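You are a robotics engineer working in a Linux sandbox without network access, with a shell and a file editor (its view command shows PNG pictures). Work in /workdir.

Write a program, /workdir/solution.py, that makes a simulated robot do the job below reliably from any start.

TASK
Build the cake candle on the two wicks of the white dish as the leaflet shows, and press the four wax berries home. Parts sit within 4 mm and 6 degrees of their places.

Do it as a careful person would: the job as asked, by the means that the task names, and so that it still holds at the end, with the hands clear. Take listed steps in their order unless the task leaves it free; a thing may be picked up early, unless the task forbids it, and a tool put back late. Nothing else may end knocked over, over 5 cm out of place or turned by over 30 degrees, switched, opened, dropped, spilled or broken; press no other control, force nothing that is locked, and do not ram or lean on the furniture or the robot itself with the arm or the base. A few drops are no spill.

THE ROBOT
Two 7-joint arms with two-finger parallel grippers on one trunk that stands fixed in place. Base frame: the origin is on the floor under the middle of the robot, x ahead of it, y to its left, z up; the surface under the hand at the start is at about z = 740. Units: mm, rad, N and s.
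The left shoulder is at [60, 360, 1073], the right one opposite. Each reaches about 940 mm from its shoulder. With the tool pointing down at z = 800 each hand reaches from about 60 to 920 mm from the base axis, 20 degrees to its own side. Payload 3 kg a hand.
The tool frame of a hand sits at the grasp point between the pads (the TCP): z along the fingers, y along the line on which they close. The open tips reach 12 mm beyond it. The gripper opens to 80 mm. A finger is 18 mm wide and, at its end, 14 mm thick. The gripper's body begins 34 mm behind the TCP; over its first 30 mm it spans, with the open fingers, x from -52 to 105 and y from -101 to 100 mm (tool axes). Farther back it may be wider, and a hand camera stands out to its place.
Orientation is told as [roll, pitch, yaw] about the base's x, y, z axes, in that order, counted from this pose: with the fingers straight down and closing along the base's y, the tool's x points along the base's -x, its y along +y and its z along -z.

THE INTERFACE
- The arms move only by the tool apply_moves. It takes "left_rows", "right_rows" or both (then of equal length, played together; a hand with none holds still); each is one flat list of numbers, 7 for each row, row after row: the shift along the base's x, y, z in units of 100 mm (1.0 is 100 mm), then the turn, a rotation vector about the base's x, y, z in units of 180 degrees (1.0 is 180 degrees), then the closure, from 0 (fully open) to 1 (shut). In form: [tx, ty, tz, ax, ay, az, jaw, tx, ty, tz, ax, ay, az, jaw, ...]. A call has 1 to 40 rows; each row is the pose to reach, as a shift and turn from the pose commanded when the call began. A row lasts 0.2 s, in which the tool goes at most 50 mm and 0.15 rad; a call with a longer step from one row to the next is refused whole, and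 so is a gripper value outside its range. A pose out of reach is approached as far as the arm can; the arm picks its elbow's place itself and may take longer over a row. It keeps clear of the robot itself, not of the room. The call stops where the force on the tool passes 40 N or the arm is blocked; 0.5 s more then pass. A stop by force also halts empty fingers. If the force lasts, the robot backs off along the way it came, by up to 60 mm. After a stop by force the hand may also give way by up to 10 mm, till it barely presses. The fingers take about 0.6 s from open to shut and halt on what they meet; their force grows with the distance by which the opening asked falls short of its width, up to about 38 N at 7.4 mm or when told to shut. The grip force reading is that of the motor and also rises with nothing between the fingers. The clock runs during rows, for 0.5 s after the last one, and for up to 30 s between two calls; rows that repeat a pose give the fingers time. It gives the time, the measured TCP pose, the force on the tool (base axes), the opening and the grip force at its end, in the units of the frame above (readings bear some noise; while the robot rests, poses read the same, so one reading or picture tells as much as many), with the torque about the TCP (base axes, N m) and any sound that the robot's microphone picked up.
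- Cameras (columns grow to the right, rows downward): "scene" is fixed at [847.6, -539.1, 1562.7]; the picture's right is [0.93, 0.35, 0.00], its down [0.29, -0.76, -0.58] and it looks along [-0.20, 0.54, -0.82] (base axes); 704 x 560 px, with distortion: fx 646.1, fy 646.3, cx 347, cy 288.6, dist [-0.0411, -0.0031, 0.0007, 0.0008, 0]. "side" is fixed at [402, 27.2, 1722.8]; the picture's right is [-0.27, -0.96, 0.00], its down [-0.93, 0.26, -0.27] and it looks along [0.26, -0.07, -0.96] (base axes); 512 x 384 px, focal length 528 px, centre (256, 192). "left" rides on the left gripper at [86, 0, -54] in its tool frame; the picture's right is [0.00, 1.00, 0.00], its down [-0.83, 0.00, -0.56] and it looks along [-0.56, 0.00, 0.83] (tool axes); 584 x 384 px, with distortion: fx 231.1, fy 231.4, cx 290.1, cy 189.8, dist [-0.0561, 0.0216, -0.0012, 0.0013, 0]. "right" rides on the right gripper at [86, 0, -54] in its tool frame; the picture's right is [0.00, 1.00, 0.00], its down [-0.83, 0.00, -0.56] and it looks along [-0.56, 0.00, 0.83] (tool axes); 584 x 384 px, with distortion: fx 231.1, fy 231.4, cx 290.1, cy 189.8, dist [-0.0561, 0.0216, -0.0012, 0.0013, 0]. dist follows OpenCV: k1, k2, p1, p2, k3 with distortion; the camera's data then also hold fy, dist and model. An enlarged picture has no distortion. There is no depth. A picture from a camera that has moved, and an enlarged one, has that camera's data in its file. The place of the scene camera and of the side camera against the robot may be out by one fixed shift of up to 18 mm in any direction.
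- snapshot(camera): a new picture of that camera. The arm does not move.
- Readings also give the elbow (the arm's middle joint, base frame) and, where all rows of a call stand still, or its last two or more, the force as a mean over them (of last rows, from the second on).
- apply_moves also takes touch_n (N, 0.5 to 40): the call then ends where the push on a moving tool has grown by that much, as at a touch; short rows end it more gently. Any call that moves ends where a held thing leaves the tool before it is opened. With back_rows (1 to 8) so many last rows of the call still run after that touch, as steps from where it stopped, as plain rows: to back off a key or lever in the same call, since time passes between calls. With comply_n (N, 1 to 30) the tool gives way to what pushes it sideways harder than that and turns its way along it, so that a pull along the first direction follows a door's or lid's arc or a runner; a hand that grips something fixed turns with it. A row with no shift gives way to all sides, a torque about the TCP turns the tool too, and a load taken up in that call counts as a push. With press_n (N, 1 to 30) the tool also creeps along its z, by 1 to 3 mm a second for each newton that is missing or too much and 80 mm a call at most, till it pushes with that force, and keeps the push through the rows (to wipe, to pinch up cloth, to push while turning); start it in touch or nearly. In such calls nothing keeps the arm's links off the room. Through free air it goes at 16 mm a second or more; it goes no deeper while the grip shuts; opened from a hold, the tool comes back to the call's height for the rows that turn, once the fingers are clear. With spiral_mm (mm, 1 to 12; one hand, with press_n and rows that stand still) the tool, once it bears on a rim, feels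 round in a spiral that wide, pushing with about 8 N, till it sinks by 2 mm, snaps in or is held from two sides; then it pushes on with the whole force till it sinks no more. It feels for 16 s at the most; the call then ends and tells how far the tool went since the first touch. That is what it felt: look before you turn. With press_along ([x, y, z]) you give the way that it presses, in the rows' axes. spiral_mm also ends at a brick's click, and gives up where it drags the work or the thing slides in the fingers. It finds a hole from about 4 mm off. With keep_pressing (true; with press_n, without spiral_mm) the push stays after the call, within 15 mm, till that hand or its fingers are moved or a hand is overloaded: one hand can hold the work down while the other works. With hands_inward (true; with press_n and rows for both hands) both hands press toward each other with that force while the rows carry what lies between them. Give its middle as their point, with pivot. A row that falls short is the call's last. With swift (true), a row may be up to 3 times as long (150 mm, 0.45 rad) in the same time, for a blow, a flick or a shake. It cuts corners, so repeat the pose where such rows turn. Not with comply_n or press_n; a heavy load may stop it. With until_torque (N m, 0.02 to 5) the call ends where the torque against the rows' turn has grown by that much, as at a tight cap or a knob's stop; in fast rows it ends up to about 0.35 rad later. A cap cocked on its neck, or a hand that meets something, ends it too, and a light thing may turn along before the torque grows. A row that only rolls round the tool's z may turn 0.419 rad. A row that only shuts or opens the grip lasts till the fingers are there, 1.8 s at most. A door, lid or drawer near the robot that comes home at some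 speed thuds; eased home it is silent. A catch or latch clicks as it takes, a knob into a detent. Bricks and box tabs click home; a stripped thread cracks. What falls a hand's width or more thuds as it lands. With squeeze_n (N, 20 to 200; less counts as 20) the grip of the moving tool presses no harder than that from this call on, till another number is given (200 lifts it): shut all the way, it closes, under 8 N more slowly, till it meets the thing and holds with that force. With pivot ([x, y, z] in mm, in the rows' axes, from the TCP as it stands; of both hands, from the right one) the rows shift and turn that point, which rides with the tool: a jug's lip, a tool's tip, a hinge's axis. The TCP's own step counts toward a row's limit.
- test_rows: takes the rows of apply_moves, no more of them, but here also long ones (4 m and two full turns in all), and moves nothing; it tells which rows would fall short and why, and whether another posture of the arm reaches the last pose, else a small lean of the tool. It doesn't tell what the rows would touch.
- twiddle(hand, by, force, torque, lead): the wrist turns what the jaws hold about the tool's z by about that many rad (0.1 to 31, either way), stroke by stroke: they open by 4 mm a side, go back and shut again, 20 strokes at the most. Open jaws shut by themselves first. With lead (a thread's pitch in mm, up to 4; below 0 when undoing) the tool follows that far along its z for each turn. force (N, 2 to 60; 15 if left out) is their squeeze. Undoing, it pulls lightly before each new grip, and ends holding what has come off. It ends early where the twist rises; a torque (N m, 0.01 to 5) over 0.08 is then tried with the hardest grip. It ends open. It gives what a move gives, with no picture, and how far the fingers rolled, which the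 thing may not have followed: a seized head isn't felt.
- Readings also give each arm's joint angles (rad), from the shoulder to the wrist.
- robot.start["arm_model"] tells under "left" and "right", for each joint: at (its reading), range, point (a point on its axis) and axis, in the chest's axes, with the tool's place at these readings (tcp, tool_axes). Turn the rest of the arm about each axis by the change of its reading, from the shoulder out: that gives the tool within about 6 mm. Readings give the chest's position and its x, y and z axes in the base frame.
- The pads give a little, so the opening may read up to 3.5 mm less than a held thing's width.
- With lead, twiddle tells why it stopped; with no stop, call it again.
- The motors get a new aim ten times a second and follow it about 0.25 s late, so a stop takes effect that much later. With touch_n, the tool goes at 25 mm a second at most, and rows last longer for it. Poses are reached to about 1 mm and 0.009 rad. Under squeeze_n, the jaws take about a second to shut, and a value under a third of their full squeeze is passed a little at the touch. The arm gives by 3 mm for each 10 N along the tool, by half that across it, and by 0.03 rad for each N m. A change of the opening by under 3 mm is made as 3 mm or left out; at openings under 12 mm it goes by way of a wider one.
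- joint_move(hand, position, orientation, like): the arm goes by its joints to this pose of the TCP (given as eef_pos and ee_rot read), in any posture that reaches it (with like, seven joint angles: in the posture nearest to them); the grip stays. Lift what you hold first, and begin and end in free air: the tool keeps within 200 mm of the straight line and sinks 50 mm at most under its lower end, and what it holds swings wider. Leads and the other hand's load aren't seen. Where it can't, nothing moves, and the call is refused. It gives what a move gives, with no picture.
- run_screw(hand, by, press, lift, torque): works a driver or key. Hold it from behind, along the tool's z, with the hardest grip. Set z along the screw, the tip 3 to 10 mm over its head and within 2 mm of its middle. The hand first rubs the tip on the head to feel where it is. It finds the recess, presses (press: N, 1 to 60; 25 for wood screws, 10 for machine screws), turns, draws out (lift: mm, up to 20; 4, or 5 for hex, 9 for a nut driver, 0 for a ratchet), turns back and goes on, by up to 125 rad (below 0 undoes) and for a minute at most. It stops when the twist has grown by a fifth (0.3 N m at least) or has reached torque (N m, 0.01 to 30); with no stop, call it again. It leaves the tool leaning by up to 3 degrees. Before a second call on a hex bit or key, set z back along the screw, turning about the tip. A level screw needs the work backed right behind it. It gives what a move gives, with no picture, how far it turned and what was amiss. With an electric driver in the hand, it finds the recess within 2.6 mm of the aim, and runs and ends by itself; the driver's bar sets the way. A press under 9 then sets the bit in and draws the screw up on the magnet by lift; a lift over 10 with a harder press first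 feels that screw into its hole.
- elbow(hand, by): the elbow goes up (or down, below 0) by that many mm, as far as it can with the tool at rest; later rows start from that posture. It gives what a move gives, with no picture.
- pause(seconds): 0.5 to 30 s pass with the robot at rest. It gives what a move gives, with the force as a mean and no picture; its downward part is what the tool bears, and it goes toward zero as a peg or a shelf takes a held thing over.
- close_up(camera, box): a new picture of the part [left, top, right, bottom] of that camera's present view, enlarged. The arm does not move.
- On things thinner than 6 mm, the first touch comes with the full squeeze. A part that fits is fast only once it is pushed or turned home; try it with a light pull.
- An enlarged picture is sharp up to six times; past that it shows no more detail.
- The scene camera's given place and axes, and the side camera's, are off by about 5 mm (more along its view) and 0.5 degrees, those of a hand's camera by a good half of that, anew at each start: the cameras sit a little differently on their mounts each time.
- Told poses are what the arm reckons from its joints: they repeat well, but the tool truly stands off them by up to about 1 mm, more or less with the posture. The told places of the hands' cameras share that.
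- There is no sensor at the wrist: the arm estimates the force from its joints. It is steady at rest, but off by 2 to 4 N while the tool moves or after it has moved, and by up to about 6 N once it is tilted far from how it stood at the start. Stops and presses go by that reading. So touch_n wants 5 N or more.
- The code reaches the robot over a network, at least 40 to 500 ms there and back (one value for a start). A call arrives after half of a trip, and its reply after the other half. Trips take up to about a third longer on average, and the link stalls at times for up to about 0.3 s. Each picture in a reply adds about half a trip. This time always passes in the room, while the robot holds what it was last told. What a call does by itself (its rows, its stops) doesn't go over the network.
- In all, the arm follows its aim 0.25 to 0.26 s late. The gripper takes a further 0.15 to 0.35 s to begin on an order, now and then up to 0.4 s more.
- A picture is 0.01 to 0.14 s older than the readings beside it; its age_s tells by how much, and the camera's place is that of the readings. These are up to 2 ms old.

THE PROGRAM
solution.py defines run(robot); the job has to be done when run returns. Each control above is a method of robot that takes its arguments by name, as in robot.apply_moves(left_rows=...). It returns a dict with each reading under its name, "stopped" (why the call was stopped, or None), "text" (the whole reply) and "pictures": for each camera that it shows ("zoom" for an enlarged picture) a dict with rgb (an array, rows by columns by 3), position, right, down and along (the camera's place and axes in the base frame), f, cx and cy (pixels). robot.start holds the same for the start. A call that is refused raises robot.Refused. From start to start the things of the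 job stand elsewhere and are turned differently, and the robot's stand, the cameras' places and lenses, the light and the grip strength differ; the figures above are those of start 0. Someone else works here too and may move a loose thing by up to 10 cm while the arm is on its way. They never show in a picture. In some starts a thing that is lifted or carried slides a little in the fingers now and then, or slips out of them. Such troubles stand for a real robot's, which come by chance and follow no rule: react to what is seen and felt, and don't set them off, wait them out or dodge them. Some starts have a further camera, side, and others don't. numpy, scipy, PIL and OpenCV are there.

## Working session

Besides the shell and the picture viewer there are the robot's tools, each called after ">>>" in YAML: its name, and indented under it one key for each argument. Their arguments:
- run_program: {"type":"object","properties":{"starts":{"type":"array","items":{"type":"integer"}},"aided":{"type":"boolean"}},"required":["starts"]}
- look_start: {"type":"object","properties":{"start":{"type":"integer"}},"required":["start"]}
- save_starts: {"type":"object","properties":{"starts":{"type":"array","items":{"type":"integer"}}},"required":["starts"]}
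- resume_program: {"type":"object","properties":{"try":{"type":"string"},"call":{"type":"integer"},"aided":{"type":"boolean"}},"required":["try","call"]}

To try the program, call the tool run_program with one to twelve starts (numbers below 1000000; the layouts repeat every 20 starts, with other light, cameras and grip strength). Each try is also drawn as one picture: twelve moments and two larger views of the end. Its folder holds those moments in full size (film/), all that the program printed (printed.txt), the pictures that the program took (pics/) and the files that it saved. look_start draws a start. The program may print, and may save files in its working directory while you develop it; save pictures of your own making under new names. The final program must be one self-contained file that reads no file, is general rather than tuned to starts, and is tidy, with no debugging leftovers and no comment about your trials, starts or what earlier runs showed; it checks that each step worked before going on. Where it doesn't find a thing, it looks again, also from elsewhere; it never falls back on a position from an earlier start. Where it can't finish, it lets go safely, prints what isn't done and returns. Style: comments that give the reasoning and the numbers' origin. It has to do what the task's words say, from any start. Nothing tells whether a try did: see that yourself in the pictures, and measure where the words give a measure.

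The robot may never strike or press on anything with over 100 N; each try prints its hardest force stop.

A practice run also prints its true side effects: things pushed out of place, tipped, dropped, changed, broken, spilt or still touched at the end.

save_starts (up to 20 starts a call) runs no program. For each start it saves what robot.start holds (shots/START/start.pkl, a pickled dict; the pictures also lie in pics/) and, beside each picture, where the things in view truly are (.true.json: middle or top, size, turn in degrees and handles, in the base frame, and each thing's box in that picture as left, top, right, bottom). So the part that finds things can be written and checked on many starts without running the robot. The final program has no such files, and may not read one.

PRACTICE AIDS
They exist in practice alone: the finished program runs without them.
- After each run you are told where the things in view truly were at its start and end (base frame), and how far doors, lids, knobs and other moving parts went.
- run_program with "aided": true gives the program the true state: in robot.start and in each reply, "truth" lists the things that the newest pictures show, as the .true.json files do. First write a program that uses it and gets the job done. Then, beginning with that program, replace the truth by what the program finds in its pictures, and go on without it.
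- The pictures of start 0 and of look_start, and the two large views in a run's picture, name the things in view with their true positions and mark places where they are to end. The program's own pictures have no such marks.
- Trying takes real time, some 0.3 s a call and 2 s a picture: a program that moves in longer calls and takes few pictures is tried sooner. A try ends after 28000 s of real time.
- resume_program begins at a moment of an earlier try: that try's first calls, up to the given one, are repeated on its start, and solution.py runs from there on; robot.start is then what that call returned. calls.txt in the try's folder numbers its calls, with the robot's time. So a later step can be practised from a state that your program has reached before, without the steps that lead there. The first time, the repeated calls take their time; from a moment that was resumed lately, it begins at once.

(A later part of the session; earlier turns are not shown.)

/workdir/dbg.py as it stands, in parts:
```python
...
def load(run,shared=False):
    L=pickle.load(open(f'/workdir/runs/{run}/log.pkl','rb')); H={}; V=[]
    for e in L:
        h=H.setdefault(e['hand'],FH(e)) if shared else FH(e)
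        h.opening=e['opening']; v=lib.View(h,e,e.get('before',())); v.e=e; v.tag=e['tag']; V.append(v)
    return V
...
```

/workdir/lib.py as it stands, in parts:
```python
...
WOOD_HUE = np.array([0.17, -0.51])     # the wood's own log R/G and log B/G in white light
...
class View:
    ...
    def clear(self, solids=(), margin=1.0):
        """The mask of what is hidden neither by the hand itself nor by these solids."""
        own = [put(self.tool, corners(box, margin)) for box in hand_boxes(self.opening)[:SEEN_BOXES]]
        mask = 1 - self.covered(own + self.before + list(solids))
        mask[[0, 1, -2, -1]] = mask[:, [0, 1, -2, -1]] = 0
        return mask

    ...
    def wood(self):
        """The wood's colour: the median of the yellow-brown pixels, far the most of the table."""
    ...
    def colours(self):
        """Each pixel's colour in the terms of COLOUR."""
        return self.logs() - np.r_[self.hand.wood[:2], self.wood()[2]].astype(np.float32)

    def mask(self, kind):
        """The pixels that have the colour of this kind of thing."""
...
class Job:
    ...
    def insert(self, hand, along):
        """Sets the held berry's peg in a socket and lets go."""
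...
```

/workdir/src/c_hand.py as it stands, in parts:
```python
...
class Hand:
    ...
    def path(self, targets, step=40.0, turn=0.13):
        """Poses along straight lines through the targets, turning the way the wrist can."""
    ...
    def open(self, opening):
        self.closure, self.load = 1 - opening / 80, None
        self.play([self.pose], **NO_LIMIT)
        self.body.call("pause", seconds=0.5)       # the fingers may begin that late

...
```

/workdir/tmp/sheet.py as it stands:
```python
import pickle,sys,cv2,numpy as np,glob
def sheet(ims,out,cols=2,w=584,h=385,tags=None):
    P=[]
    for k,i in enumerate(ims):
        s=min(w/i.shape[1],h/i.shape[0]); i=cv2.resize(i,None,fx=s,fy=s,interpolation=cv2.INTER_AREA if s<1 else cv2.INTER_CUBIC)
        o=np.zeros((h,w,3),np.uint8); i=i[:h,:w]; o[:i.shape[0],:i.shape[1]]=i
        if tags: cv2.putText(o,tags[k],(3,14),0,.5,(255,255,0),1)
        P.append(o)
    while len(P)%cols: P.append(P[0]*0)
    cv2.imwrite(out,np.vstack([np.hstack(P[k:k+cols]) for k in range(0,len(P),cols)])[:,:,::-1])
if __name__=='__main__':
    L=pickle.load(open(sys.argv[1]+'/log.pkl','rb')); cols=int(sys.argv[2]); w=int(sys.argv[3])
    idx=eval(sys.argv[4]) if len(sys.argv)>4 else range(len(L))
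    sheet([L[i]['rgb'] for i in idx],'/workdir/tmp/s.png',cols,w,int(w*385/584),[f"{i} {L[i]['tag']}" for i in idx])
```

>>> run_program:
  starts: [40,41,42,43]

```text
start 40: the program ran to its end; ended at 1338 s after 938 calls; force stops 0; side effects: none; picture: runs/031_start40/film.png
truly, at the start (base frame, mm): wicked cake dish middle [635.0, -15.0, 787.0], turned -90.0 degrees; brown wax sponge middle [675.0, 143.0, 747.0], turned -164.0 degrees; wax cream layer middle [677.0, -152.0, 745.0], turned -174.0 degrees; pink wax sponge middle [466.0, -215.0, 747.0], turned -151.0 degrees; wax cream layer middle [454.0, -44.0, 745.0], turned -114.0 degrees; yellow wax sponge middle [527.0, 162.0, 747.0], turned 119.0 degrees; green wax icing middle [681.0, -266.0, 746.0], turned 72.0 degrees; wax strawberry middle [831.0, 9.0, 750.0], turned 8.0 degrees; wax blackberry middle [775.0, 61.0, 749.0], turned -116.0 degrees; wax blackberry middle [770.0, -211.0, 749.0], turned 177.0 degrees; wax strawberry middle [838.0, -196.0, 750.0], turned -179.0 degrees; unwicked tin middle [620.0, -408.0, 753.0], turned -90.0 degrees; red tape gun middle [603.0, 326.0, 769.0], turned 0.0 degrees; unwicked tin middle [620.0, -500.0, 753.0], turned -90.0 degrees; unwicked tin middle [712.0, -408.0, 753.0], turned -90.0 degrees; unwicked tin middle [712.0, -500.0, 753.0], turned -90.0 degrees
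truly, at the end (base frame, mm): wicked cake dish middle [634.0, -13.0, 787.0], turned -90.0 degrees; brown wax sponge middle [635.0, -14.0, 756.0], turned 90.0 degrees; wax cream layer middle [634.0, -13.0, 768.0], turned 90.0 degrees; pink wax sponge middle [635.0, -13.0, 780.0], turned 90.0 degrees; wax cream layer middle [634.0, -14.0, 792.0], turned -90.0 degrees; yellow wax sponge middle [634.0, -13.0, 804.0], turned 90.0 degrees; green wax icing middle [634.0, -12.0, 816.0], turned 91.0 degrees; wax strawberry middle [635.0, -60.0, 829.0], turned 16.0 degrees; wax blackberry middle [634.0, -25.0, 827.0], turned -104.0 degrees; wax blackberry middle [634.0, 1.0, 827.0], turned -96.0 degrees; wax strawberry middle [634.0, 36.0, 829.0], turned -116.0 degrees; brown carton right bottom flap middle [490.0, 505.0, 744.0], turned to -0.0 degrees (shut 90.0, open 0.0); brown carton back bottom flap middle [486.0, 535.0, 750.0], turned to 0.0 degrees (shut 90.0, open 0.0); brown carton right wall middle [570.0, 505.0, 744.0], turned to 2.0 degrees (shut 90.0, open 0.0); red tape gun middle [603.0, 326.0, 769.0], turned 0.0 degrees; unwicked tin middle [620.0, -408.0, 753.0], turned -90.0 degrees
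truly, parts that move: brown carton right bottom flap turns from 90 (shut) to 0 (open) degrees: -0 at the start, -0 to -0 on the way, -0 at the end; brown carton back bottom flap turns from 90 (shut) to 0 (open) degrees: 0 at the start, 0 to 0 on the way, 0 at the end; brown carton right wall turns from 90 (shut) to 0 (open) degrees: 2 at the start, 2 to 2 on the way, 2 at the end; brown carton back wall turns from 90 (shut) to 0 (open) degrees: 178 at the start, 178 to 178 on the way, 178 at the end; brown carton back top flap turns from 90 (shut) to 0 (open) degrees: 0 at the start, 0 to 0 on the way, 0 at the end; brown carton right top flap turns from 90 (shut) to 0 (open) degrees: -0 at the start, -0 to -0 on the way, -0 at the end
Starting afresh: the cream does not go over the wicks.
Starting afresh: the cream is not where it was.
Starting afresh: the fingers met something on their way round the strawberry.
The cake candle is built and its berries are home.

start 41: the program ran to its end; ended at 1171 s after 837 calls; force stops 0; side effects: cc berry0 on the floor; picture: runs/031_start41/film.png
truly, at the start (base frame, mm): wicked cake dish middle [691.0, -62.0, 787.0], turned -86.0 degrees; brown wax sponge middle [783.0, 109.0, 747.0], turned -153.0 degrees; wax cream layer middle [558.0, -184.0, 745.0], turned 162.0 degrees; pink wax sponge middle [504.0, -310.0, 747.0], turned -127.0 degrees; wax cream layer middle [533.0, -52.0, 745.0], turned 136.0 degrees; yellow wax sponge middle [543.0, 92.0, 747.0], turned 36.0 degrees; green wax icing middle [817.0, -283.0, 746.0], turned -61.0 degrees; wax strawberry middle [677.0, -184.0, 750.0], turned 92.0 degrees; wax blackberry middle [860.0, -15.0, 749.0], turned 172.0 degrees; wax blackberry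 middle [617.0, -117.0, 749.0], turned 67.0 degrees; wax strawberry middle [695.0, -276.0, 750.0], turned -172.0 degrees; red tape gun middle [653.0, 276.0, 769.0], turned 0.0 degrees; unwicked tin middle [670.0, -458.0, 753.0], turned -90.0 degrees; brown carton right wall middle [620.0, 455.0, 744.0], turned to 2.0 degrees (shut 90.0, open 0.0); brown carton right top flap middle [700.0, 455.0, 744.0], turned to -0.0 degrees (shut 90.0, open 0.0); unwicked tin middle [762.0, -458.0, 753.0], turned -90.0 degrees
truly, at the end (base frame, mm): wicked cake dish middle [690.0, -66.0, 787.0], turned -85.0 degrees; brown wax sponge middle [690.0, -65.0, 756.0], turned 95.0 degrees; wax cream layer middle [691.0, -67.0, 792.0], turned -84.0 degrees; pink wax sponge middle [690.0, -66.0, 780.0], turned -85.0 degrees; wax cream layer middle [691.0, -67.0, 768.0], turned 95.0 degrees; yellow wax sponge middle [690.0, -65.0, 804.0], turned 96.0 degrees; green wax icing middle [690.0, -65.0, 816.0], turned -85.0 degrees; wax strawberry middle [-177.0, -398.0, 10.0], turned 88.0 degrees; wax blackberry middle [689.0, -52.0, 827.0], turned 80.0 degrees; wax blackberry middle [691.0, -78.0, 827.0], turned 81.0 degrees; wax strawberry middle [695.0, -113.0, 829.0], turned -115.0 degrees; brown carton back bottom flap middle [536.0, 485.0, 750.0], turned to 0.0 degrees (shut 90.0, open 0.0); brown carton right bottom flap middle [540.0, 455.0, 744.0], turned to -0.0 degrees (shut 90.0, open 0.0); brown carton back wall middle [620.0, 485.0, 750.0], turned to 178.0 degrees (shut 90.0, open 0.0); brown carton right wall middle [620.0, 455.0, 744.0], turned to 2.0 degrees (shut 90.0, open 0.0); unwicked tin middle [670.0, -458.0, 753.0], turned -90.0 degrees
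truly, parts that move: brown carton right wall turns from 90 (shut) to 0 (open) degrees: 2 at the start, 2 to 2 on the way, 2 at the end; brown carton right top flap turns from 90 (shut) to 0 (open) degrees: -0 at the start, -0 to -0 on the way, -0 at the end; brown carton back bottom flap turns from 90 (shut) to 0 (open) degrees: 0 at the start, 0 to 0 on the way, 0 at the end; brown carton right bottom flap turns from 90 (shut) to 0 (open) degrees: -0 at the start, -0 to -0 on the way, -0 at the end; brown carton back wall turns from 90 (shut) to 0 (open) degrees: 178 at the start, 178 to 178 on the way, 178 at the end
Starting afresh: the left hand fell short by 176 mm and 1.95 rad (stopped in row 1 (left hand): the held thing left the tool; the commanded pose is now the measured one).
Starting afresh: the left hand has no free way.
Starting afresh: the left hand fell short by 67 mm and 0.52 rad (stopped in row 10 (left hand): the held thing left the tool; the commanded pose is now the measured one).
Starting afresh: no strawberry shows.
Starting afresh: no strawberry shows.
Starting afresh: no strawberry shows.
Starting afresh: no strawberry shows.
Not done: a strawberry.

start 42: the program ran to its end; ended at 1002 s after 751 calls; force stops 0; side effects: none; picture: runs/031_start42/film.png
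truly, at the start (base frame, mm): wicked cake dish middle [651.0, 140.0, 787.0], turned -89.0 degrees; brown wax sponge middle [640.0, 327.0, 747.0], turned -171.0 degrees; wax cream layer middle [514.0, 35.0, 745.0], turned -163.0 degrees; pink wax sponge middle [435.0, -98.0, 747.0], turned 56.0 degrees; wax cream layer middle [524.0, 176.0, 745.0], turned -102.0 degrees; yellow wax sponge middle [479.0, 328.0, 747.0], turned -61.0 degrees; green wax icing middle [656.0, -113.0, 746.0], turned 6.0 degrees; wax strawberry middle [438.0, 201.0, 750.0], turned 108.0 degrees; wax blackberry middle [796.0, 76.0, 749.0], turned -13.0 degrees; wax blackberry middle [814.0, 277.0, 749.0], turned -3.0 degrees; wax strawberry middle [647.0, 0.0, 750.0], turned -34.0 degrees; red tape gun middle [604.0, 475.0, 769.0], turned 0.0 degrees; unwicked tin middle [620.0, -258.0, 753.0], turned -90.0 degrees; unwicked tin middle [712.0, -258.0, 753.0], turned -90.0 degrees; unwicked tin middle [620.0, -350.0, 753.0], turned -90.0 degrees; berry block middle [740.0, 135.0, 748.0], turned -90.0 degrees
truly, at the end (base frame, mm): wicked cake dish middle [651.0, 139.0, 787.0], turned -88.0 degrees; brown wax sponge middle [651.0, 140.0, 756.0], turned 92.0 degrees; wax cream layer middle [651.0, 138.0, 792.0], turned 92.0 degrees; pink wax sponge middle [650.0, 140.0, 780.0], turned 92.0 degrees; wax cream layer middle [651.0, 138.0, 768.0], turned -88.0 degrees; yellow wax sponge middle [651.0, 139.0, 804.0], turned -88.0 degrees; green wax icing middle [651.0, 140.0, 816.0], turned -86.0 degrees; wax strawberry middle [648.0, 187.0, 829.0], turned 47.0 degrees; wax blackberry middle [650.0, 153.0, 827.0], turned 109.0 degrees; wax blackberry middle [652.0, 127.0, 827.0], turned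 108.0 degrees; wax strawberry middle [654.0, 92.0, 829.0], turned -116.0 degrees; red tape gun middle [604.0, 475.0, 769.0], turned 0.0 degrees; unwicked tin middle [620.0, -350.0, 753.0], turned -90.0 degrees; unwicked tin middle [620.0, -258.0, 753.0], turned -90.0 degrees; unwicked tin middle [712.0, -350.0, 753.0], turned -90.0 degrees; brown carton back bottom flap middle [486.0, 685.0, 750.0], turned to 0.0 degrees (shut 90.0, open 0.0)
truly, parts that move: brown carton right bottom flap turns from 90 (shut) to 0 (open) degrees: -0 at the start, -0 to -0 on the way, -0 at the end; brown carton back bottom flap turns from 90 (shut) to 0 (open) degrees: 0 at the start, 0 to 0 on the way, 0 at the end; brown carton back top flap turns from 90 (shut) to 0 (open) degrees: 0 at the start, 0 to 0 on the way, 0 at the end; brown carton back wall turns from 90 (shut) to 0 (open) degrees: 178 at the start, 178 to 178 on the way, 178 at the end; brown carton right wall turns from 90 (shut) to 0 (open) degrees: 2 at the start, 2 to 2 on the way, 2 at the end
Starting afresh: the blackberry does not stand upright.
The cake candle is built and its berries are home.

start 43: the program ran to its end; ended at 1045 s after 748 calls; force stops 0; side effects: none; picture: runs/031_start43/film.png
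truly, at the start (base frame, mm): wicked cake dish middle [604.0, 75.0, 787.0], turned -92.0 degrees; brown wax sponge middle [690.0, 267.0, 747.0], turned -77.0 degrees; wax cream layer middle [465.0, -36.0, 745.0], turned -3.0 degrees; pink wax sponge middle [445.0, -122.0, 747.0], turned -1.0 degrees; wax cream layer middle [476.0, 171.0, 745.0], turned 132.0 degrees; yellow wax sponge middle [430.0, 303.0, 747.0], turned 1.0 degrees; green wax icing middle [652.0, -76.0, 746.0], turned 172.0 degrees; wax strawberry middle [472.0, 233.0, 750.0], turned 77.0 degrees; wax blackberry middle [506.0, 28.0, 749.0], turned 179.0 degrees; wax blackberry middle [403.0, 39.0, 749.0], turned 131.0 degrees; wax strawberry middle [773.0, 75.0, 750.0], turned -12.0 degrees; unwicked tin middle [570.0, -308.0, 753.0], turned -90.0 degrees; unwicked tin middle [662.0, -308.0, 753.0], turned -90.0 degrees; red tape gun middle [553.0, 426.0, 769.0], turned 0.0 degrees; wick bar middle [767.0, -288.0, 745.0], turned 0.0 degrees; unwicked tin middle [570.0, -400.0, 753.0], turned -90.0 degrees
truly, at the end (base frame, mm): wicked cake dish middle [605.0, 76.0, 787.0], turned -92.0 degrees; brown wax sponge middle [605.0, 76.0, 756.0], turned -91.0 degrees; wax cream layer middle [605.0, 75.0, 792.0], turned -91.0 degrees; pink wax sponge middle [605.0, 75.0, 780.0], turned -91.0 degrees; wax cream layer middle [605.0, 75.0, 768.0], turned 88.0 degrees; yellow wax sponge middle [605.0, 77.0, 804.0], turned 89.0 degrees; green wax icing middle [605.0, 77.0, 816.0], turned 88.0 degrees; wax strawberry middle [606.0, 125.0, 829.0], turned 40.0 degrees; wax blackberry middle [604.0, 64.0, 827.0], turned 87.0 degrees; wax blackberry middle [605.0, 90.0, 827.0], turned 90.0 degrees; wax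 strawberry middle [603.0, 29.0, 829.0], turned 42.0 degrees; red tape gun middle [553.0, 426.0, 769.0], turned 0.0 degrees; unwicked tin middle [570.0, -400.0, 753.0], turned -90.0 degrees; unwicked tin middle [570.0, -308.0, 753.0], turned -90.0 degrees; unwicked tin middle [662.0, -400.0, 753.0], turned -90.0 degrees; brown carton right wall middle [520.0, 605.0, 744.0], turned to 2.0 degrees (shut 90.0, open 0.0)
truly, parts that move: brown carton right wall turns from 90 (shut) to 0 (open) degrees: 2 at the start, 2 to 2 on the way, 2 at the end; brown carton right bottom flap turns from 90 (shut) to 0 (open) degrees: -0 at the start, -0 to -0 on the way, -0 at the end; brown carton back wall turns from 90 (shut) to 0 (open) degrees: 178 at the start, 178 to 178 on the way, 178 at the end; brown carton back bottom flap turns from 90 (shut) to 0 (open) degrees: 0 at the start, 0 to 0 on the way, 0 at the end
Starting afresh: the strawberry is not where it was.
Starting afresh: the left hand fell short by 40 mm and 0.00 rad (stopped in row 7 (left hand): the arm was blocked; the commanded pose is now the measured one).
The cake candle is built and its berries are home.
```

```bash
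cd /workdir; cut -c1-200 runs/031_start41/notes.txt | grep -v "slab\|press \|held\|dish" | tail -75
```

```text
66 c411 measure blackberry [860.6 -16.1 748.3] [1.49 0.01] 87.8 0.98
66 c411 grasp right 6.08 False [856.1 -16.5 756.1] [-0.00 30.0 0.00] [12.3 1.23]
66 c418 shut 18.6 19.5
68 c436 measure blackberry [507.2 2.24 749.4] [4.41 0.53] 86.6 0.90
70 c448 measure blackberry [507.9 2.46 748.5] [1.19 0.19] 87.6 0.93
70 c448 grasp left 0.00 True [510.1 1.73 753.6] [0.00 -2.39 0.00] [30.0 1.20]
70 c454 shut 17.4 19.2
70 c455 >> stand_up left
72 c468 sight right [509.2 -3.53 897.9] [0.01 0.03 1.00] 0.58
72 c468 peg [2.69 -1.06 -10.6]
72 c470 under -0.36 [-2.00 2.00 3.10] 12.7
72 c472 slot 7.10 0.10
74 c481 sight left [508.9 -0.33 896.9] [0.03 0.05 1.00] 0.91
74 c481 rests [-16.5 0.91 5.70]
74 c485 taken 17.4 18.6
74 c488 >> insert left 13.0
77 c500 inspect [-0.15 0.12 5.99] [-0.16 0.13 5.23] [0.01 0.02 -1.00] [-0.30 -0.18 22.0] 0.66
78 c507 icing [0.97 0.86 0.45] 1.00
79 c508 socket [-0.91 0.91 -0.60] 27.1
79 c514 insert 0.73 [1.00 -1.50 0.00] 17.7
79 c516 >> press_home 13.0 blackberry
80 c520 icing [1.11 0.73 0.52] 1.00
81 c521 stands [-0.46 -0.70 0.99] 0.72
81 c525 touch 4.44 [688.5 -52.8 855.0] [1.90 -1.10 -0.40]
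81 c529 SOUND [heard: snap]
81 c531 >> add_berry -48.0 strawberry
83 c543 measure strawberry [677.0 -183.5 750.3] [0.55 0.13] 108.8 0.85
83 c543 grasp right 4.67 False [676.6 -183.2 754.8] [0.00 0.00 0.00] [5.24 2.78]
83 c547 shut 20.5 18.5
85 c567 measure strawberry [509.4 -0.07 751.2] [1.76 0.01] 108.4 0.86
85 c567 grasp left 0.50 True [513.5 2.32 757.5] [0.00 18.4 0.00] [30.0 3.29]
85 c572 shut 18.6 17.9
85 c573 >> stand_up left
87 c586 sight right [509.8 -2.83 900.7] [-0.02 0.02 1.00] 0.84
87 c586 peg [2.83 -1.09 -7.88]
87 c588 under -0.07 [0.00 2.60 2.50] 12.4
87 c590 slot 8.70 0.10
89 c599 sight left [510.6 -1.15 899.4] [0.01 -0.02 1.00] 0.84
89 c599 rests [-16.7 -0.07 3.95]
89 c603 taken 18.6 19.5
89 c606 >> insert left -48.0
92 c618 inspect [0.16 0.01 6.02] [0.38 0.09 5.05] [-0.02 0.00 -1.00] [0.75 0.05 21.8] 0.93
92 c621 TROUBLE the left hand has no free way
95 c633 SOUND [heard: thud]
95 c634 SOUND [heard: thud]
105 c659 >> add_berry -48.0 strawberry
107 c669 measure strawberry [693.5 -274.8 750.5] [0.79 0.00] 116.8 0.91
107 c669 grasp right 1.00 True [688.9 -270.6 757.3] [0.00 16.8 0.00] [30.0 3.24]
107 c676 shut 18.9 17.7
107 c677 >> stand_up right
109 c690 sight left [525.2 32.3 900.2] [-0.02 -0.04 1.00] 0.83
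109 c690 peg [3.00 0.37 -7.74]
109 c695 under 0.29 [3.30 0.00 -0.80] 12.1
109 c697 slot 8.10 0.00
111 c706 sight right [524.7 31.0 898.9] [0.02 0.01 1.00] 0.99
111 c706 rests [-17.0 -0.84 3.43]
111 c713 taken 18.9 19.2
111 c716 >> insert right -48.0
114 c728 inspect [0.34 -0.40 5.86] [0.77 0.01 6.05] [-0.00 -0.00 -1.00] [0.83 0.01 22.8] 0.89
115 c735 icing [-1.16 0.35 0.52] 0.95
116 c736 socket [-0.66 1.41 -0.60] 25.9
116 c742 insert 0.56 [0.00 -2.30 -0.60] 19.2
116 c744 >> press_home -48.0 strawberry
117 c748 icing [-0.10 0.25 0.74] 1.00
118 c749 stands [2.36 1.09 1.09] 0.99
118 c753 touch 4.00 [693.4 -111.3 858.0] [-0.40 -0.90 0.70]
118 c758 SOUND [heard: snap]
118 c760 >> add_berry 48.0 strawberry
118 c760 TROUBLE no strawberry shows
128 c787 >> add_berry 48.0 strawberry
128 c787 TROUBLE no strawberry shows
138 c811 >> add_berry 48.0 strawberry
138 c811 TROUBLE no strawberry shows
148 c835 >> add_berry 48.0 strawberry
148 c835 TROUBLE no strawberry shows
```

View /workdir/runs/031_start41/film.png

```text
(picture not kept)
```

```bash
cd /workdir && cat > tmp/tr.py <<'E'
import sys,glob
n=int(sys.argv[2]) if len(sys.argv)>2 else 4
for d in sorted(glob.glob(f'/workdir/runs/{sys.argv[1]}*')):
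    try: L=[l.rstrip()[:210] for l in open(d+'/notes.txt') if ' slab ' not in l]
    except Exception as e: print(d,e); continue
    print('==',d.split('/')[-1]); show=set()
    for i,l in enumerate(L):
        if 'TROUBLE' in l: show|=set(range(max(0,i-n),i+1))
        if 'thud' in l or 'CANNOT' in l and len(sys.argv)>3: show.add(i)
    last=-1
    for i in sorted(show):
        if i>last+1: print('  ..')
        print(L[i]); last=i
E
python tmp/tr.py 031 6 | grep -v "no strawberry\|add_berry 48"; grep -n "c62[0-9] \|c63[0-9] " runs/031_start41/notes.txt; sed -n 618,636p runs/031_start41/calls.txt
```

```text
== 031_start40
  ..
20 c89 held [0.05 -0.01 0.05] [0.03 -0.23 0.07] 0.74
20 c89 dish [634.0 -14.5 739.8] [0.28 0.00] 1.00
20 c93 thread 30 41.5 [-0.30 0.20 -0.40]
21 c95 held [-0.11 -0.08 0.04] [0.07 -0.18 0.11] 0.79
21 c95 dish [633.6 -14.0 739.8] [0.68 0.00] 1.00
21 c97 thread 30 42.8 [-1.90 -1.20 -0.10]
21 c98 TROUBLE the cream does not go over the wicks
31 c125 face cream 0.03
41 c157 face cream 0.02
41 c157 >> add_layer
42 c162 measure cream [600.0 -173.9 740.0] [7.92 0.07] 0.00 0.16
42 c162 TROUBLE the cream is not where it was
  ..
124 c759 press 14 [635.7 -61.6 857.6] [-2.70 0.90 13.7]
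124 c760 SOUND [heard: snap]
124 c760 press 16 [635.3 -62.1 856.9] [-2.30 0.60 15.6]
126 c774 measure strawberry [837.4 -195.4 751.3] [1.51 0.18] 116.6 0.69
126 c774 grasp right 5.97 False [834.0 -194.5 757.3] [0.00 -30.0 0.00] [13.0 2.43]
126 c776 TROUBLE the fingers met something on their way round the strawberry
== 031_start41
  ..
24 c126 >> add_layer
25 c135 measure cream [557.6 -184.4 740.1] [0.91 0.00] 0.00 0.62
25 c135 grasp left 0.04 False [557.6 -184.4 754.6] [0.00 0.00 0.00] [27.0 2.57]
25 c142 shut 49.3 30.1
25 c143 >> thread left
25 c146 SOUND [heard: thud]
25 c146 TROUBLE the left hand fell short by 176 mm and 1.95 rad (stopped in row 1 (left hand): the held thing left the tool; the commanded pose is now the measured one)
  ..
87 c590 slot 8.70 0.10
89 c599 sight left [510.6 -1.15 899.4] [0.01 -0.02 1.00] 0.84
89 c599 rests [-16.7 -0.07 3.95]
89 c603 taken 18.6 19.5
89 c606 >> insert left -48.0
92 c618 inspect [0.16 0.01 6.02] [0.38 0.09 5.05] [-0.02 0.00 -1.00] [0.75 0.05 21.8] 0.93
92 c621 TROUBLE the left hand has no free way
95 c633 SOUND [heard: thud]
95 c633 TROUBLE the left hand fell short by 67 mm and 0.52 rad (stopped in row 10 (left hand): the held thing left the tool; the commanded pose is now the measured one)
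95 c634 SOUND [heard: thud]
  ..
118 c755 press 10 [694.1 -111.5 857.8] [-0.60 -1.20 9.40]
118 c756 press 12 [694.5 -111.6 857.6] [-1.20 -1.20 11.2]
118 c757 press 14 [694.7 -111.3 857.2] [-0.50 -1.00 13.8]
118 c758 SOUND [heard: snap]
118 c758 press 16 [694.4 -111.5 856.6] [-2.50 -2.40 15.4]
== 031_start42
  ..
32 c184 measure blackberry [793.3 76.6 749.7] [0.33 2.14] 87.8 0.87
34 c193 measure blackberry [793.7 76.7 750.3] [0.69 0.04] 88.3 0.86
34 c193 grasp left 1.00 True [788.9 77.8 756.2] [0.00 8.31 0.00] [14.8 3.06]
34 c200 shut 17.6 17.5
34 c201 >> stand_up left
36 c214 sight right [540.3 -31.1 898.4] [0.00 -0.00 1.00] 0.00
36 c214 TROUBLE the blackberry does not stand upright
== 031_start43
  ..
57 c379 press 10 [606.0 89.2 854.8] [-1.50 0.00 10.6]
57 c380 press 12 [606.0 89.0 854.7] [-1.20 0.60 12.6]
57 c381 SOUND [heard: snap]
57 c381 press 14 [605.8 89.2 853.6] [-2.10 0.20 11.5]
57 c383 >> add_berry -48.0 strawberry
59 c392 measure strawberry [772.4 74.5 751.2] [2.42 3.03] 115.0 0.51
59 c392 TROUBLE the strawberry is not where it was
  ..
77 c470 measure strawberry [447.7 -42.0 751.1] [0.94 0.01] 109.1 0.85
77 c470 grasp right 0.50 True [451.3 -45.1 757.3] [-0.00 19.1 0.00] [30.0 3.05]
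77 c477 shut 18.7 19.1
77 c478 >> stand_up right
79 c491 sight left [450.8 -42.5 900.2] [-0.01 -0.04 1.00] 0.87
79 c491 peg [2.81 -0.32 -7.72]
79 c492 TROUBLE the left hand fell short by 40 mm and 0.00 rad (stopped in row 7 (left hand): the arm was blocked; the commanded pose is now the measured one)
181:92 c621 TROUBLE the left hand has no free way
182:95 c633 SOUND [heard: thud]
183:95 c633 TROUBLE the left hand fell short by 67 mm and 0.52 rad (stopped in row 10 (left hand): the held thing left the tool; the commanded pose is now the measured one)
184:95 c634 SOUND [heard: thud]
618 823.1 s close_up
619 823.6 s test_rows
620 824.4 s apply_moves
621 829.5 s apply_moves
622 831.2 s apply_moves
623 832.0 s apply_moves
624 832.3 s test_rows
625 833.1 s apply_moves
626 837.8 s apply_moves
627 840.8 s apply_moves
628 841.0 s snapshot
629 843.2 s apply_moves
630 843.4 s snapshot
631 848.7 s apply_moves
632 848.8 s snapshot
633 851.5 s apply_moves
634 852.4 s apply_moves
635 853.2 s apply_moves
636 858.3 s apply_moves
```

```bash
cd /workdir && sed -n 1,200p runs/031_start40/notes.txt | grep -v slab | head -42 | cut -c1-150; python tmp/sheet.py runs/031_start40 2 584 "[14,15,16,17,21,42]"
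```

```text
11 c26 face brown 0.00
11 c26 face brown 0.00
11 c26 >> add_layer
12 c31 measure brown [673.9 142.8 739.9] [0.19 0.00] 0.00 1.00
12 c31 grasp left 0.54 False [673.9 142.8 754.4] [0.00 0.00 0.00] [26.6 2.44]
12 c38 shut 49.6 27.7
12 c39 >> thread left
13 c43 held [0.33 0.36 -0.39] [0.04 -0.29 -0.02] 1.00
13 c43 dish [634.6 -14.8 739.9] [0.84 0.00] 1.00
13 c46 thread 30 0.02 [-1.90 -0.10 1.20]
14 c50 face brown 0.93
14 c50 >> add_layer
15 c59 measure cream [676.1 -152.7 740.0] [0.67 0.00] 0.00 0.73
15 c59 grasp right 0.88 False [690.0 -151.3 754.5] [0.00 0.00 0.00] [6.44 2.52]
15 c66 shut 49.4 26.7
15 c67 >> thread right
16 c71 held [3.55 -0.45 1.59] [-0.02 -0.62 -0.14] 0.77
16 c71 dish [634.0 -14.7 739.9] [0.62 0.00] 1.00
17 c73 held [0.50 -0.04 0.37] [-0.05 -0.05 -0.04] 0.76
17 c73 dish [633.8 -14.7 739.9] [0.16 0.00] 1.00
17 c75 thread 30 42.2 [-0.70 -0.40 -0.20]
18 c77 held [0.12 -0.02 0.03] [-0.05 -0.16 -0.01] 0.77
18 c77 dish [633.9 -14.4 739.9] [0.34 0.00] 1.00
18 c82 thread 30 43.3 [-0.90 -0.50 -0.40]
19 c84 held [-0.12 -0.01 0.08] [0.03 -0.29 0.00] 0.77
19 c84 dish [633.8 -14.4 739.8] [0.14 0.00] 1.00
19 c87 thread 30 42.8 [-1.30 -1.00 0.00]
20 c89 held [0.05 -0.01 0.05] [0.03 -0.23 0.07] 0.74
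20 c89 dish [634.0 -14.5 739.8] [0.28 0.00] 1.00
20 c93 thread 30 41.5 [-0.30 0.20 -0.40]
21 c95 held [-0.11 -0.08 0.04] [0.07 -0.18 0.11] 0.79
21 c95 dish [633.6 -14.0 739.8] [0.68 0.00] 1.00
21 c97 thread 30 42.8 [-1.90 -1.20 -0.10]
21 c98 TROUBLE the cream does not go over the wicks
31 c125 face cream 0.03
41 c157 face cream 0.02
41 c157 >> add_layer
42 c162 measure cream [600.0 -173.9 740.0] [7.92 0.07] 0.00 0.16
42 c162 TROUBLE the cream is not where it was
52 c189 face cream 0.02
52 c189 >> add_layer
53 c194 measure cream [599.3 -150.2 740.0] [0.91 0.00] 0.00 0.84
```

View /workdir/tmp/s.png

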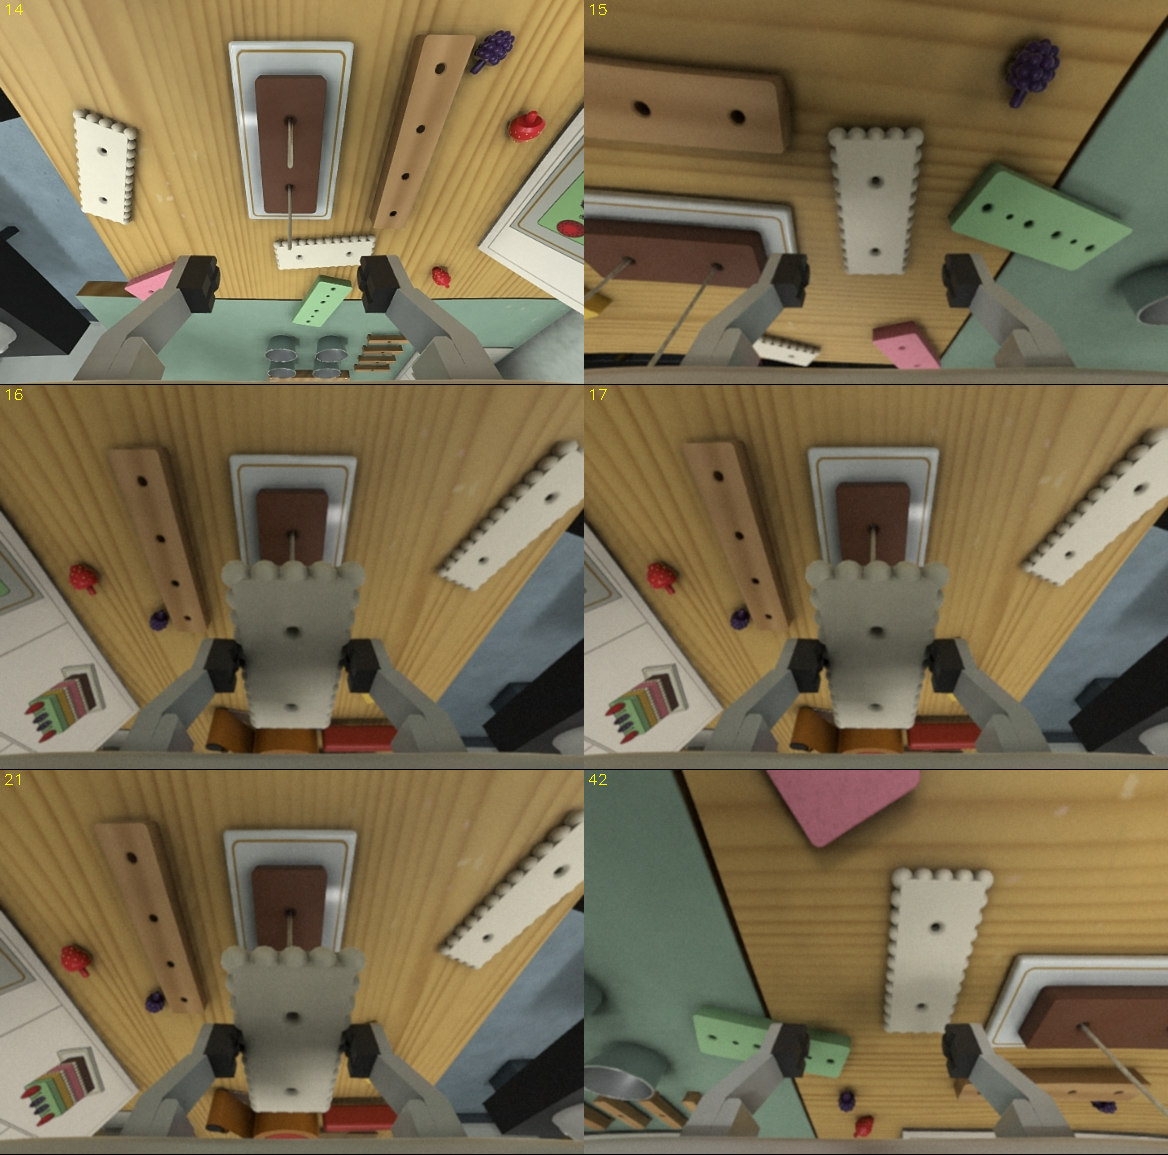

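```bash
cd /workdir && for s in 40 41 42 43; do echo == $s; grep -E " (measure (brown|cream|pink|yellow|green)|held|thread [0-9]|dish)" runs/031_start$s/notes.txt | awk '{$2=""; print}' | sed 's/measure \([a-z]*\) \[[^]]*\]/\1/; s/dish \[[^]]*\]/d/; s/thread \([0-9]*\) \([-0-9.]*\).*/T \1 \2/' | tr '\n' '|' | sed 's/|\([0-9]*  *\(brown\|cream\|pink\|yellow\|green\)\)/\n\1/g'; echo; done | cut -c1-200; python - <<'E'
import pickle,sys
sys.path.insert(0,'tmp')
from sheet import sheet
L=lambda s:pickle.load(open(f'runs/031_start{s}/log.pkl','rb'))
a,b,c,d=L(42),L(43),L(41),L(40)
sheet([a[35]['rgb'],a[36]['rgb'],b[58]['rgb'],b[59]['rgb'],c[71]['rgb'],c[72]['rgb'],d[125]['rgb'],d[126]['rgb'],c[76]['rgb']],'tmp/s.png',3,400,300)
E
```

```text
== 40
11  slab dish 1.32 [633.0 -15.0]|11  slab dish 1.43 [633.0 -15.0]
12  brown [0.19 0.00] 0.00 1.00|13  held [0.33 0.36 -0.39] [0.04 -0.29 -0.02] 1.00|13  d [0.84 0.00] 1.00|13  T 30 0.02
15  cream [0.67 0.00] 0.00 0.73|16  held [3.55 -0.45 1.59] [-0.02 -0.62 -0.14] 0.77|16  d [0.62 0.00] 1.00|17  held [0.50 -0.04 0.37] [-0.05 -0.05 -0.04] 0.76|17  d [0.16 0.00] 1.00|17  T 30 42.2|18  
42  cream [7.92 0.07] 0.00 0.16|52  slab dish 1.38 [633.0 -15.0]
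53  cream [0.91 0.00] 0.00 0.84|54  held [-1.61 -0.12 1.49] [0.03 0.87 0.39] 0.73|54  d [0.12 0.00] 1.00|54  T 18 -0.10
56  pink [0.80 0.00] 0.00 1.00|57  held [0.35 0.28 0.06] [0.14 -0.44 -0.10] 1.00|57  d [1.98 0.00] 1.00|57  T 6 0.11
59  cream [1.65 0.00] 0.00 0.76|60  held [1.71 0.02 2.01] [0.02 -1.09 -0.17] 0.68|60  d [0.15 0.00] 0.95|60  T 0 2.64
62  yellow [0.82 0.00] 0.00 1.00|63  held [-0.47 -0.06 0.09] [-0.04 -0.37 0.20] 1.00|63  d [1.90 0.00] 0.95|63  T 0 0.41
65  green [0.36 0.00] 0.00 1.00|66  held [-0.52 0.63 0.09] [0.07 -0.20 0.04] 1.00|66  d [0.19 0.00] 1.00|66  T 0 0.40|136  slab dish 0.83 [633.0 -12.0]|
== 41
11  slab dish 1.40 [690.0 -63.0]|11  slab dish 1.46 [690.0 -63.0]
12  brown [1.21 0.00] 0.00 1.00|13  held [1.25 0.20 -0.24] [-0.12 -0.40 0.45] 0.96|13  d [0.88 0.00] 1.00|13  T 39 0.34
15  cream [0.62 0.00] 0.00 0.81|16  held [0.91 -0.19 1.90] [-0.02 -1.32 -0.07] 0.67|16  d [0.06 0.00] 1.00|16  T 18 52.0|17  held [0.26 -0.04 0.36] [0.00 -0.20 0.01] 0.69|17  d [0.58 0.00] 1.00|17  T 
22  pink [0.44 0.00] 0.00 1.00|23  held [0.15 -0.05 -0.03] [-0.04 0.11 -0.26] 0.93|23  d [0.63 0.01] 1.00|23  T 0 -0.06
25  cream [0.91 0.00] 0.00 0.62|25  TROUBLE the left hand fell short by 176 mm and 1.95 rad (stopped in row 1 (left hand): the held thing left the tool; the commanded pose is now the measured one)|35 
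36  cream [1.06 0.00] 0.00 0.68|37  held [-0.88 -0.14 1.82] [0.04 1.27 -0.38] 0.74|37  d [0.50 0.00] 0.97|37  T 0 45.5|38  held [-0.53 -0.00 0.43] [0.00 0.08 0.03] 0.72|38  d [0.41 0.00] 0.97|38  T 0 
42  yellow [1.03 0.00] 0.00 1.00|43  held [-0.04 -0.42 -0.40] [0.02 -0.01 -0.01] 1.00|43  d [0.71 0.00] 0.95|43  T 0 0.03
45  green [0.72 0.00] 0.00 1.00|46  held [-0.86 -0.23 0.14] [0.09 0.09 -0.05] 1.00|46  d [0.18 0.00] 1.00|46  T 0 0.75|95  TROUBLE the left hand fell short by 67 mm and 0.52 rad (stopped in row 10 (le
== 42
11  slab dish 1.26 [651.0 138.0]|11  slab dish 1.47 [648.0 141.0]
12  brown [0.39 0.00] 0.00 1.00|13  held [0.44 0.70 -0.06] [-0.09 -0.16 0.03] 1.00|13  d [0.36 0.00] 1.00|13  T 30 -0.43
15  cream [1.07 0.00] 0.00 0.78|16  held [1.45 0.17 1.98] [0.05 -1.07 -0.31] 0.74|16  d [0.43 0.00] 1.00|16  T 18 -0.08
18  pink [1.64 0.00] 0.00 1.00|19  held [-0.19 -0.11 -0.08] [-0.10 0.29 -0.01] 1.00|19  d [1.00 0.00] 0.94|19  T 6 -0.10
21  cream [1.71 0.01] 0.00 0.84|22  held [-1.78 0.02 2.26] [-0.11 1.21 -0.88] 0.71|22  d [0.35 0.00] 0.91|22  T 0 46.9|23  held [-0.69 0.39 0.73] [-0.09 0.37 0.54] 0.72|23  d [0.22 0.00] 0.88|23  T 0 
25  yellow [0.88 0.00] 0.00 1.00|26  held [-0.00 -0.35 -0.03] [0.01 -0.23 -0.06] 0.87|26  d [1.21 0.01] 1.00|26  T 0 0.17
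28  green [0.33 0.00] 0.00 1.00|29  held [0.41 0.41 0.35] [-0.02 -0.19 -0.08] 1.00|29  d [0.50 0.01] 0.98|29  T 0 0.81|46  slab dish 1.02 [651.0 138.0]|56  slab dish 1.00 [651.0 138.0]|
== 43
11  slab dish 1.34 [606.0 72.0]|11  slab dish 1.49 [603.0 75.0]
12  brown [0.85 0.00] 0.00 0.99|13  held [-1.03 -0.16 -0.20] [0.02 0.22 -0.13] 0.98|13  d [0.95 0.01] 1.00|13  T 21 0.69
15  cream [1.89 0.01] 0.00 0.75|16  held [0.02 0.17 1.22] [0.07 1.26 0.52] 0.74|16  d [1.25 0.00] 1.00|16  T 18 -0.29
18  pink [0.99 0.00] 0.00 1.00|19  held [0.59 -0.09 -0.30] [0.04 -0.40 0.05] 1.00|19  d [1.37 0.00] 0.94|19  T 6 -0.68
21  cream [0.79 0.00] 0.00 0.86|22  held [-0.48 -0.20 1.67] [-0.06 1.23 -0.56] 0.70|22  d [0.28 0.00] 0.87|22  T 0 2.45
24  yellow [0.96 0.00] 0.00 1.00|25  held [-0.71 -0.07 -1.60] [-0.01 2.14 -0.16] 0.73|25  d [0.76 0.00] 0.95|25  T 0 0.39
27  green [1.36 0.00] 0.00 0.99|28  held [-0.15 0.23 0.60] [-0.03 -0.25 0.01] 1.00|28  d [0.99 0.00] 1.00|28  T 0 0.80|69  slab dish 0.83 [606.0 75.0]|89  slab dish 0.86 [606.0 75.0]|99  slab dish 0.8
```

View /workdir/tmp/s.png

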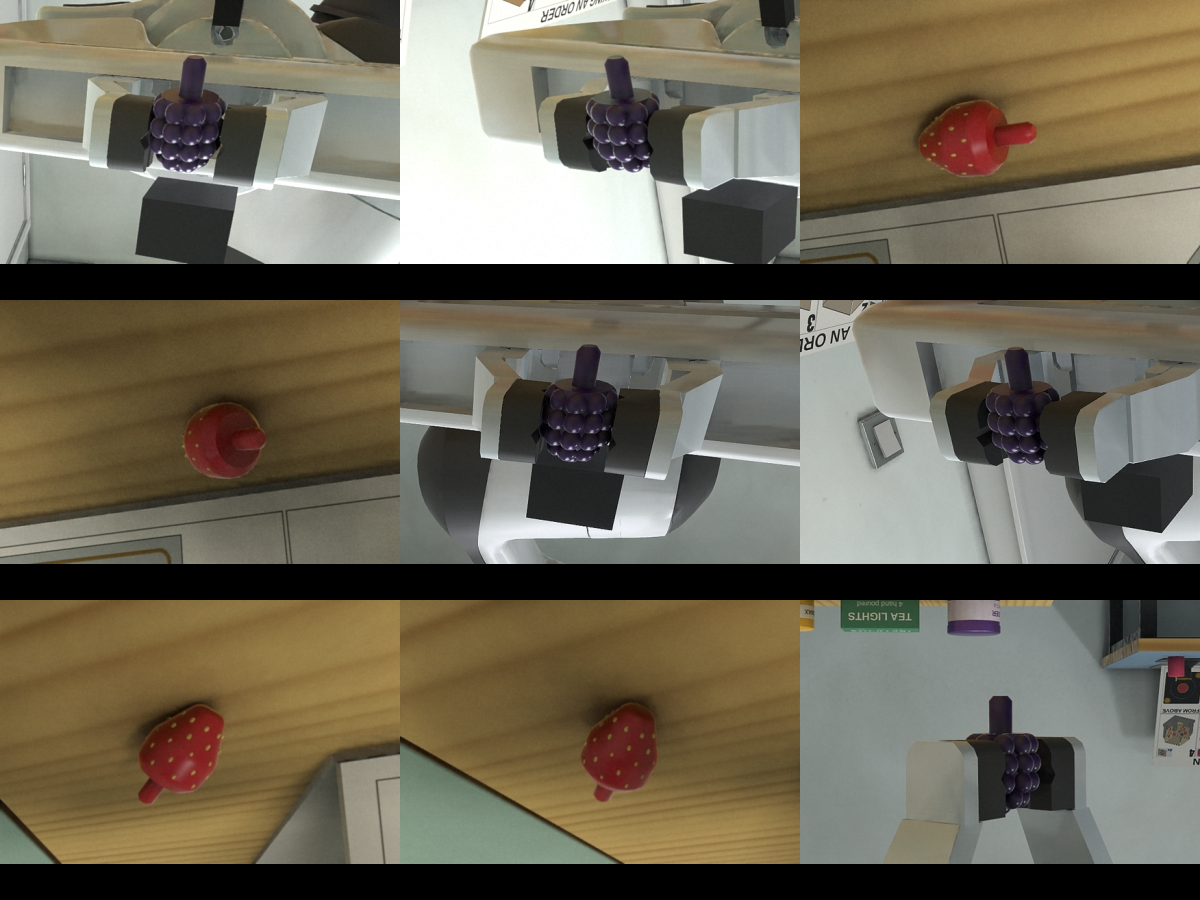

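```bash
cd /workdir && cat > tmp/m1.py <<'E'
import sys; sys.path[:0]=['/workdir','/workdir/tmp']
from lib import *; import dbg; from sheet import sheet
ims=[]
for run,i,kind in eval(sys.argv[1]):
    v=dbg.load(run)[i]; m=v.mask(kind); im=v.rgb.copy()
    c=v.clear()
    e=cv2.morphologyEx(m.astype(np.uint8),cv2.MORPH_GRADIENT,np.ones((2,2)))>0
    im=np.clip(im*1.3,0,255).astype(np.uint8); im[c==0]=im[c==0]//2+np.array([0,40,0],np.uint8); im[e]=(0,255,255); ims.append(im)
    print(run,i,v.rgb.shape,'wood',np.round(v.hand.wood,2),np.round(v.wood(),2),m.sum(), np.round(np.median(v.colours[m],0),2) if m.any() else '')
sheet(ims,'/workdir/tmp/s.png',3,400,300)
E
python tmp/m1.py "[('031_start42',35,'blackberry'),('031_start42',36,'blackberry'),('031_start43',58,'strawberry'),('031_start43',59,'strawberry'),('031_start41',71,'blackberry'),('031_start41',72,'blackberry'),('031_start40',125,'strawberry'),('031_start40',126,'strawberry'),('031_start41',76,'blackberry')]"
```

```text
031_start42 35 (385, 584, 3) wood [ 0.17 -0.47  4.94] [ 0.1  -0.29  4.9 ] 9555 [ 0.01  0.77 -1.08]
031_start42 36 (385, 584, 3) wood [ 0.17 -0.47  4.94] [ 0.17 -0.47  4.94] 7440 [-0.01  0.75 -1.17]
031_start43 58 (385, 584, 3) wood [ 0.18 -0.49  4.85] [ 0.19 -0.51  4.7 ] 8911 [ 0.94  0.42 -0.94]
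031_start43 59 (385, 584, 3) wood [ 0.18 -0.49  4.85] [ 0.19 -0.52  4.41] 7960 [ 0.78  0.37 -0.9 ]
031_start41 71 (385, 584, 3) wood [ 0.17 -0.48  4.86] [ 0.17 -0.48  4.86] 10958 [ 0.05  0.8  -1.41]
031_start41 72 (385, 584, 3) wood [ 0.17 -0.48  4.86] [ 0.16 -0.3   4.6 ] 8539 [ 0.03  0.78 -1.16]
031_start40 125 (385, 584, 3) wood [ 0.2  -0.52  4.82] [ 0.2  -0.54  4.67] 9023 [ 0.98  0.45 -1.06]
031_start40 126 (385, 584, 3) wood [ 0.2  -0.52  4.82] [ 0.2  -0.54  4.58] 8821 [ 0.8   0.43 -1.03]
031_start41 76 (385, 584, 3) wood [ 0.17 -0.48  4.86] [ 0.17 -0.48  4.86] 7517 [ 0.05  0.83 -1.38]
```

View /workdir/tmp/s.png

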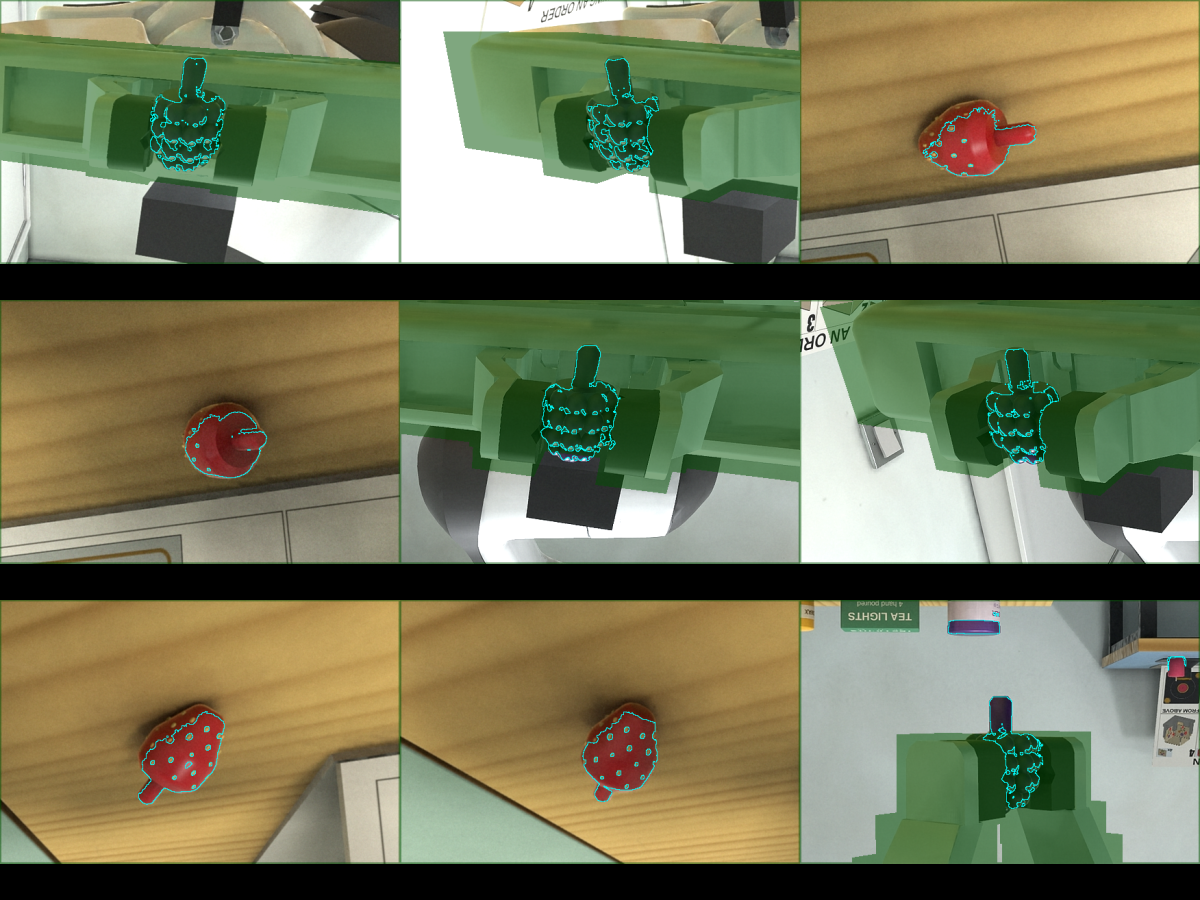

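```bash
cd /workdir && cat > tmp/m2.py <<'E'
import sys; sys.path[:0]=['/workdir','/workdir/tmp']
from lib import *; import dbg; from sheet import sheet
ims=[]
for run,i in [('031_start43',58),('031_start43',59),('031_start40',126),('031_start41',82)]:
    v=dbg.load(run)[i]; m=v.mask('strawberry'); ys,xs=np.nonzero(m); cy,cx=int(ys.mean()),int(xs.mean())
    sl=np.s_[max(cy-90,0):cy+90,max(cx-110,0):cx+110]
    red,blue=v.colours[...,0]+WOOD_HUE[0],v.colours[...,1]+WOOD_HUE[1]
    q=np.digitize(red,[.3,.4,.5,.6,.7,.8]); pal=np.array([(0,0,0),(0,0,160),(0,160,200),(0,200,0),(230,230,0),(255,130,0),(255,0,0)],np.uint8)
    qb=np.digitize(blue,[-.9,-.75,-.6,-.45,-.35,-.2])
    ims+= [np.clip(v.rgb[sl]*1.5,0,255).astype(np.uint8),pal[q][sl],pal[qb][sl]]
sheet(ims,'/workdir/tmp/s.png',6,220,180)
E
python tmp/m2.py
```

```text
(no output)
```

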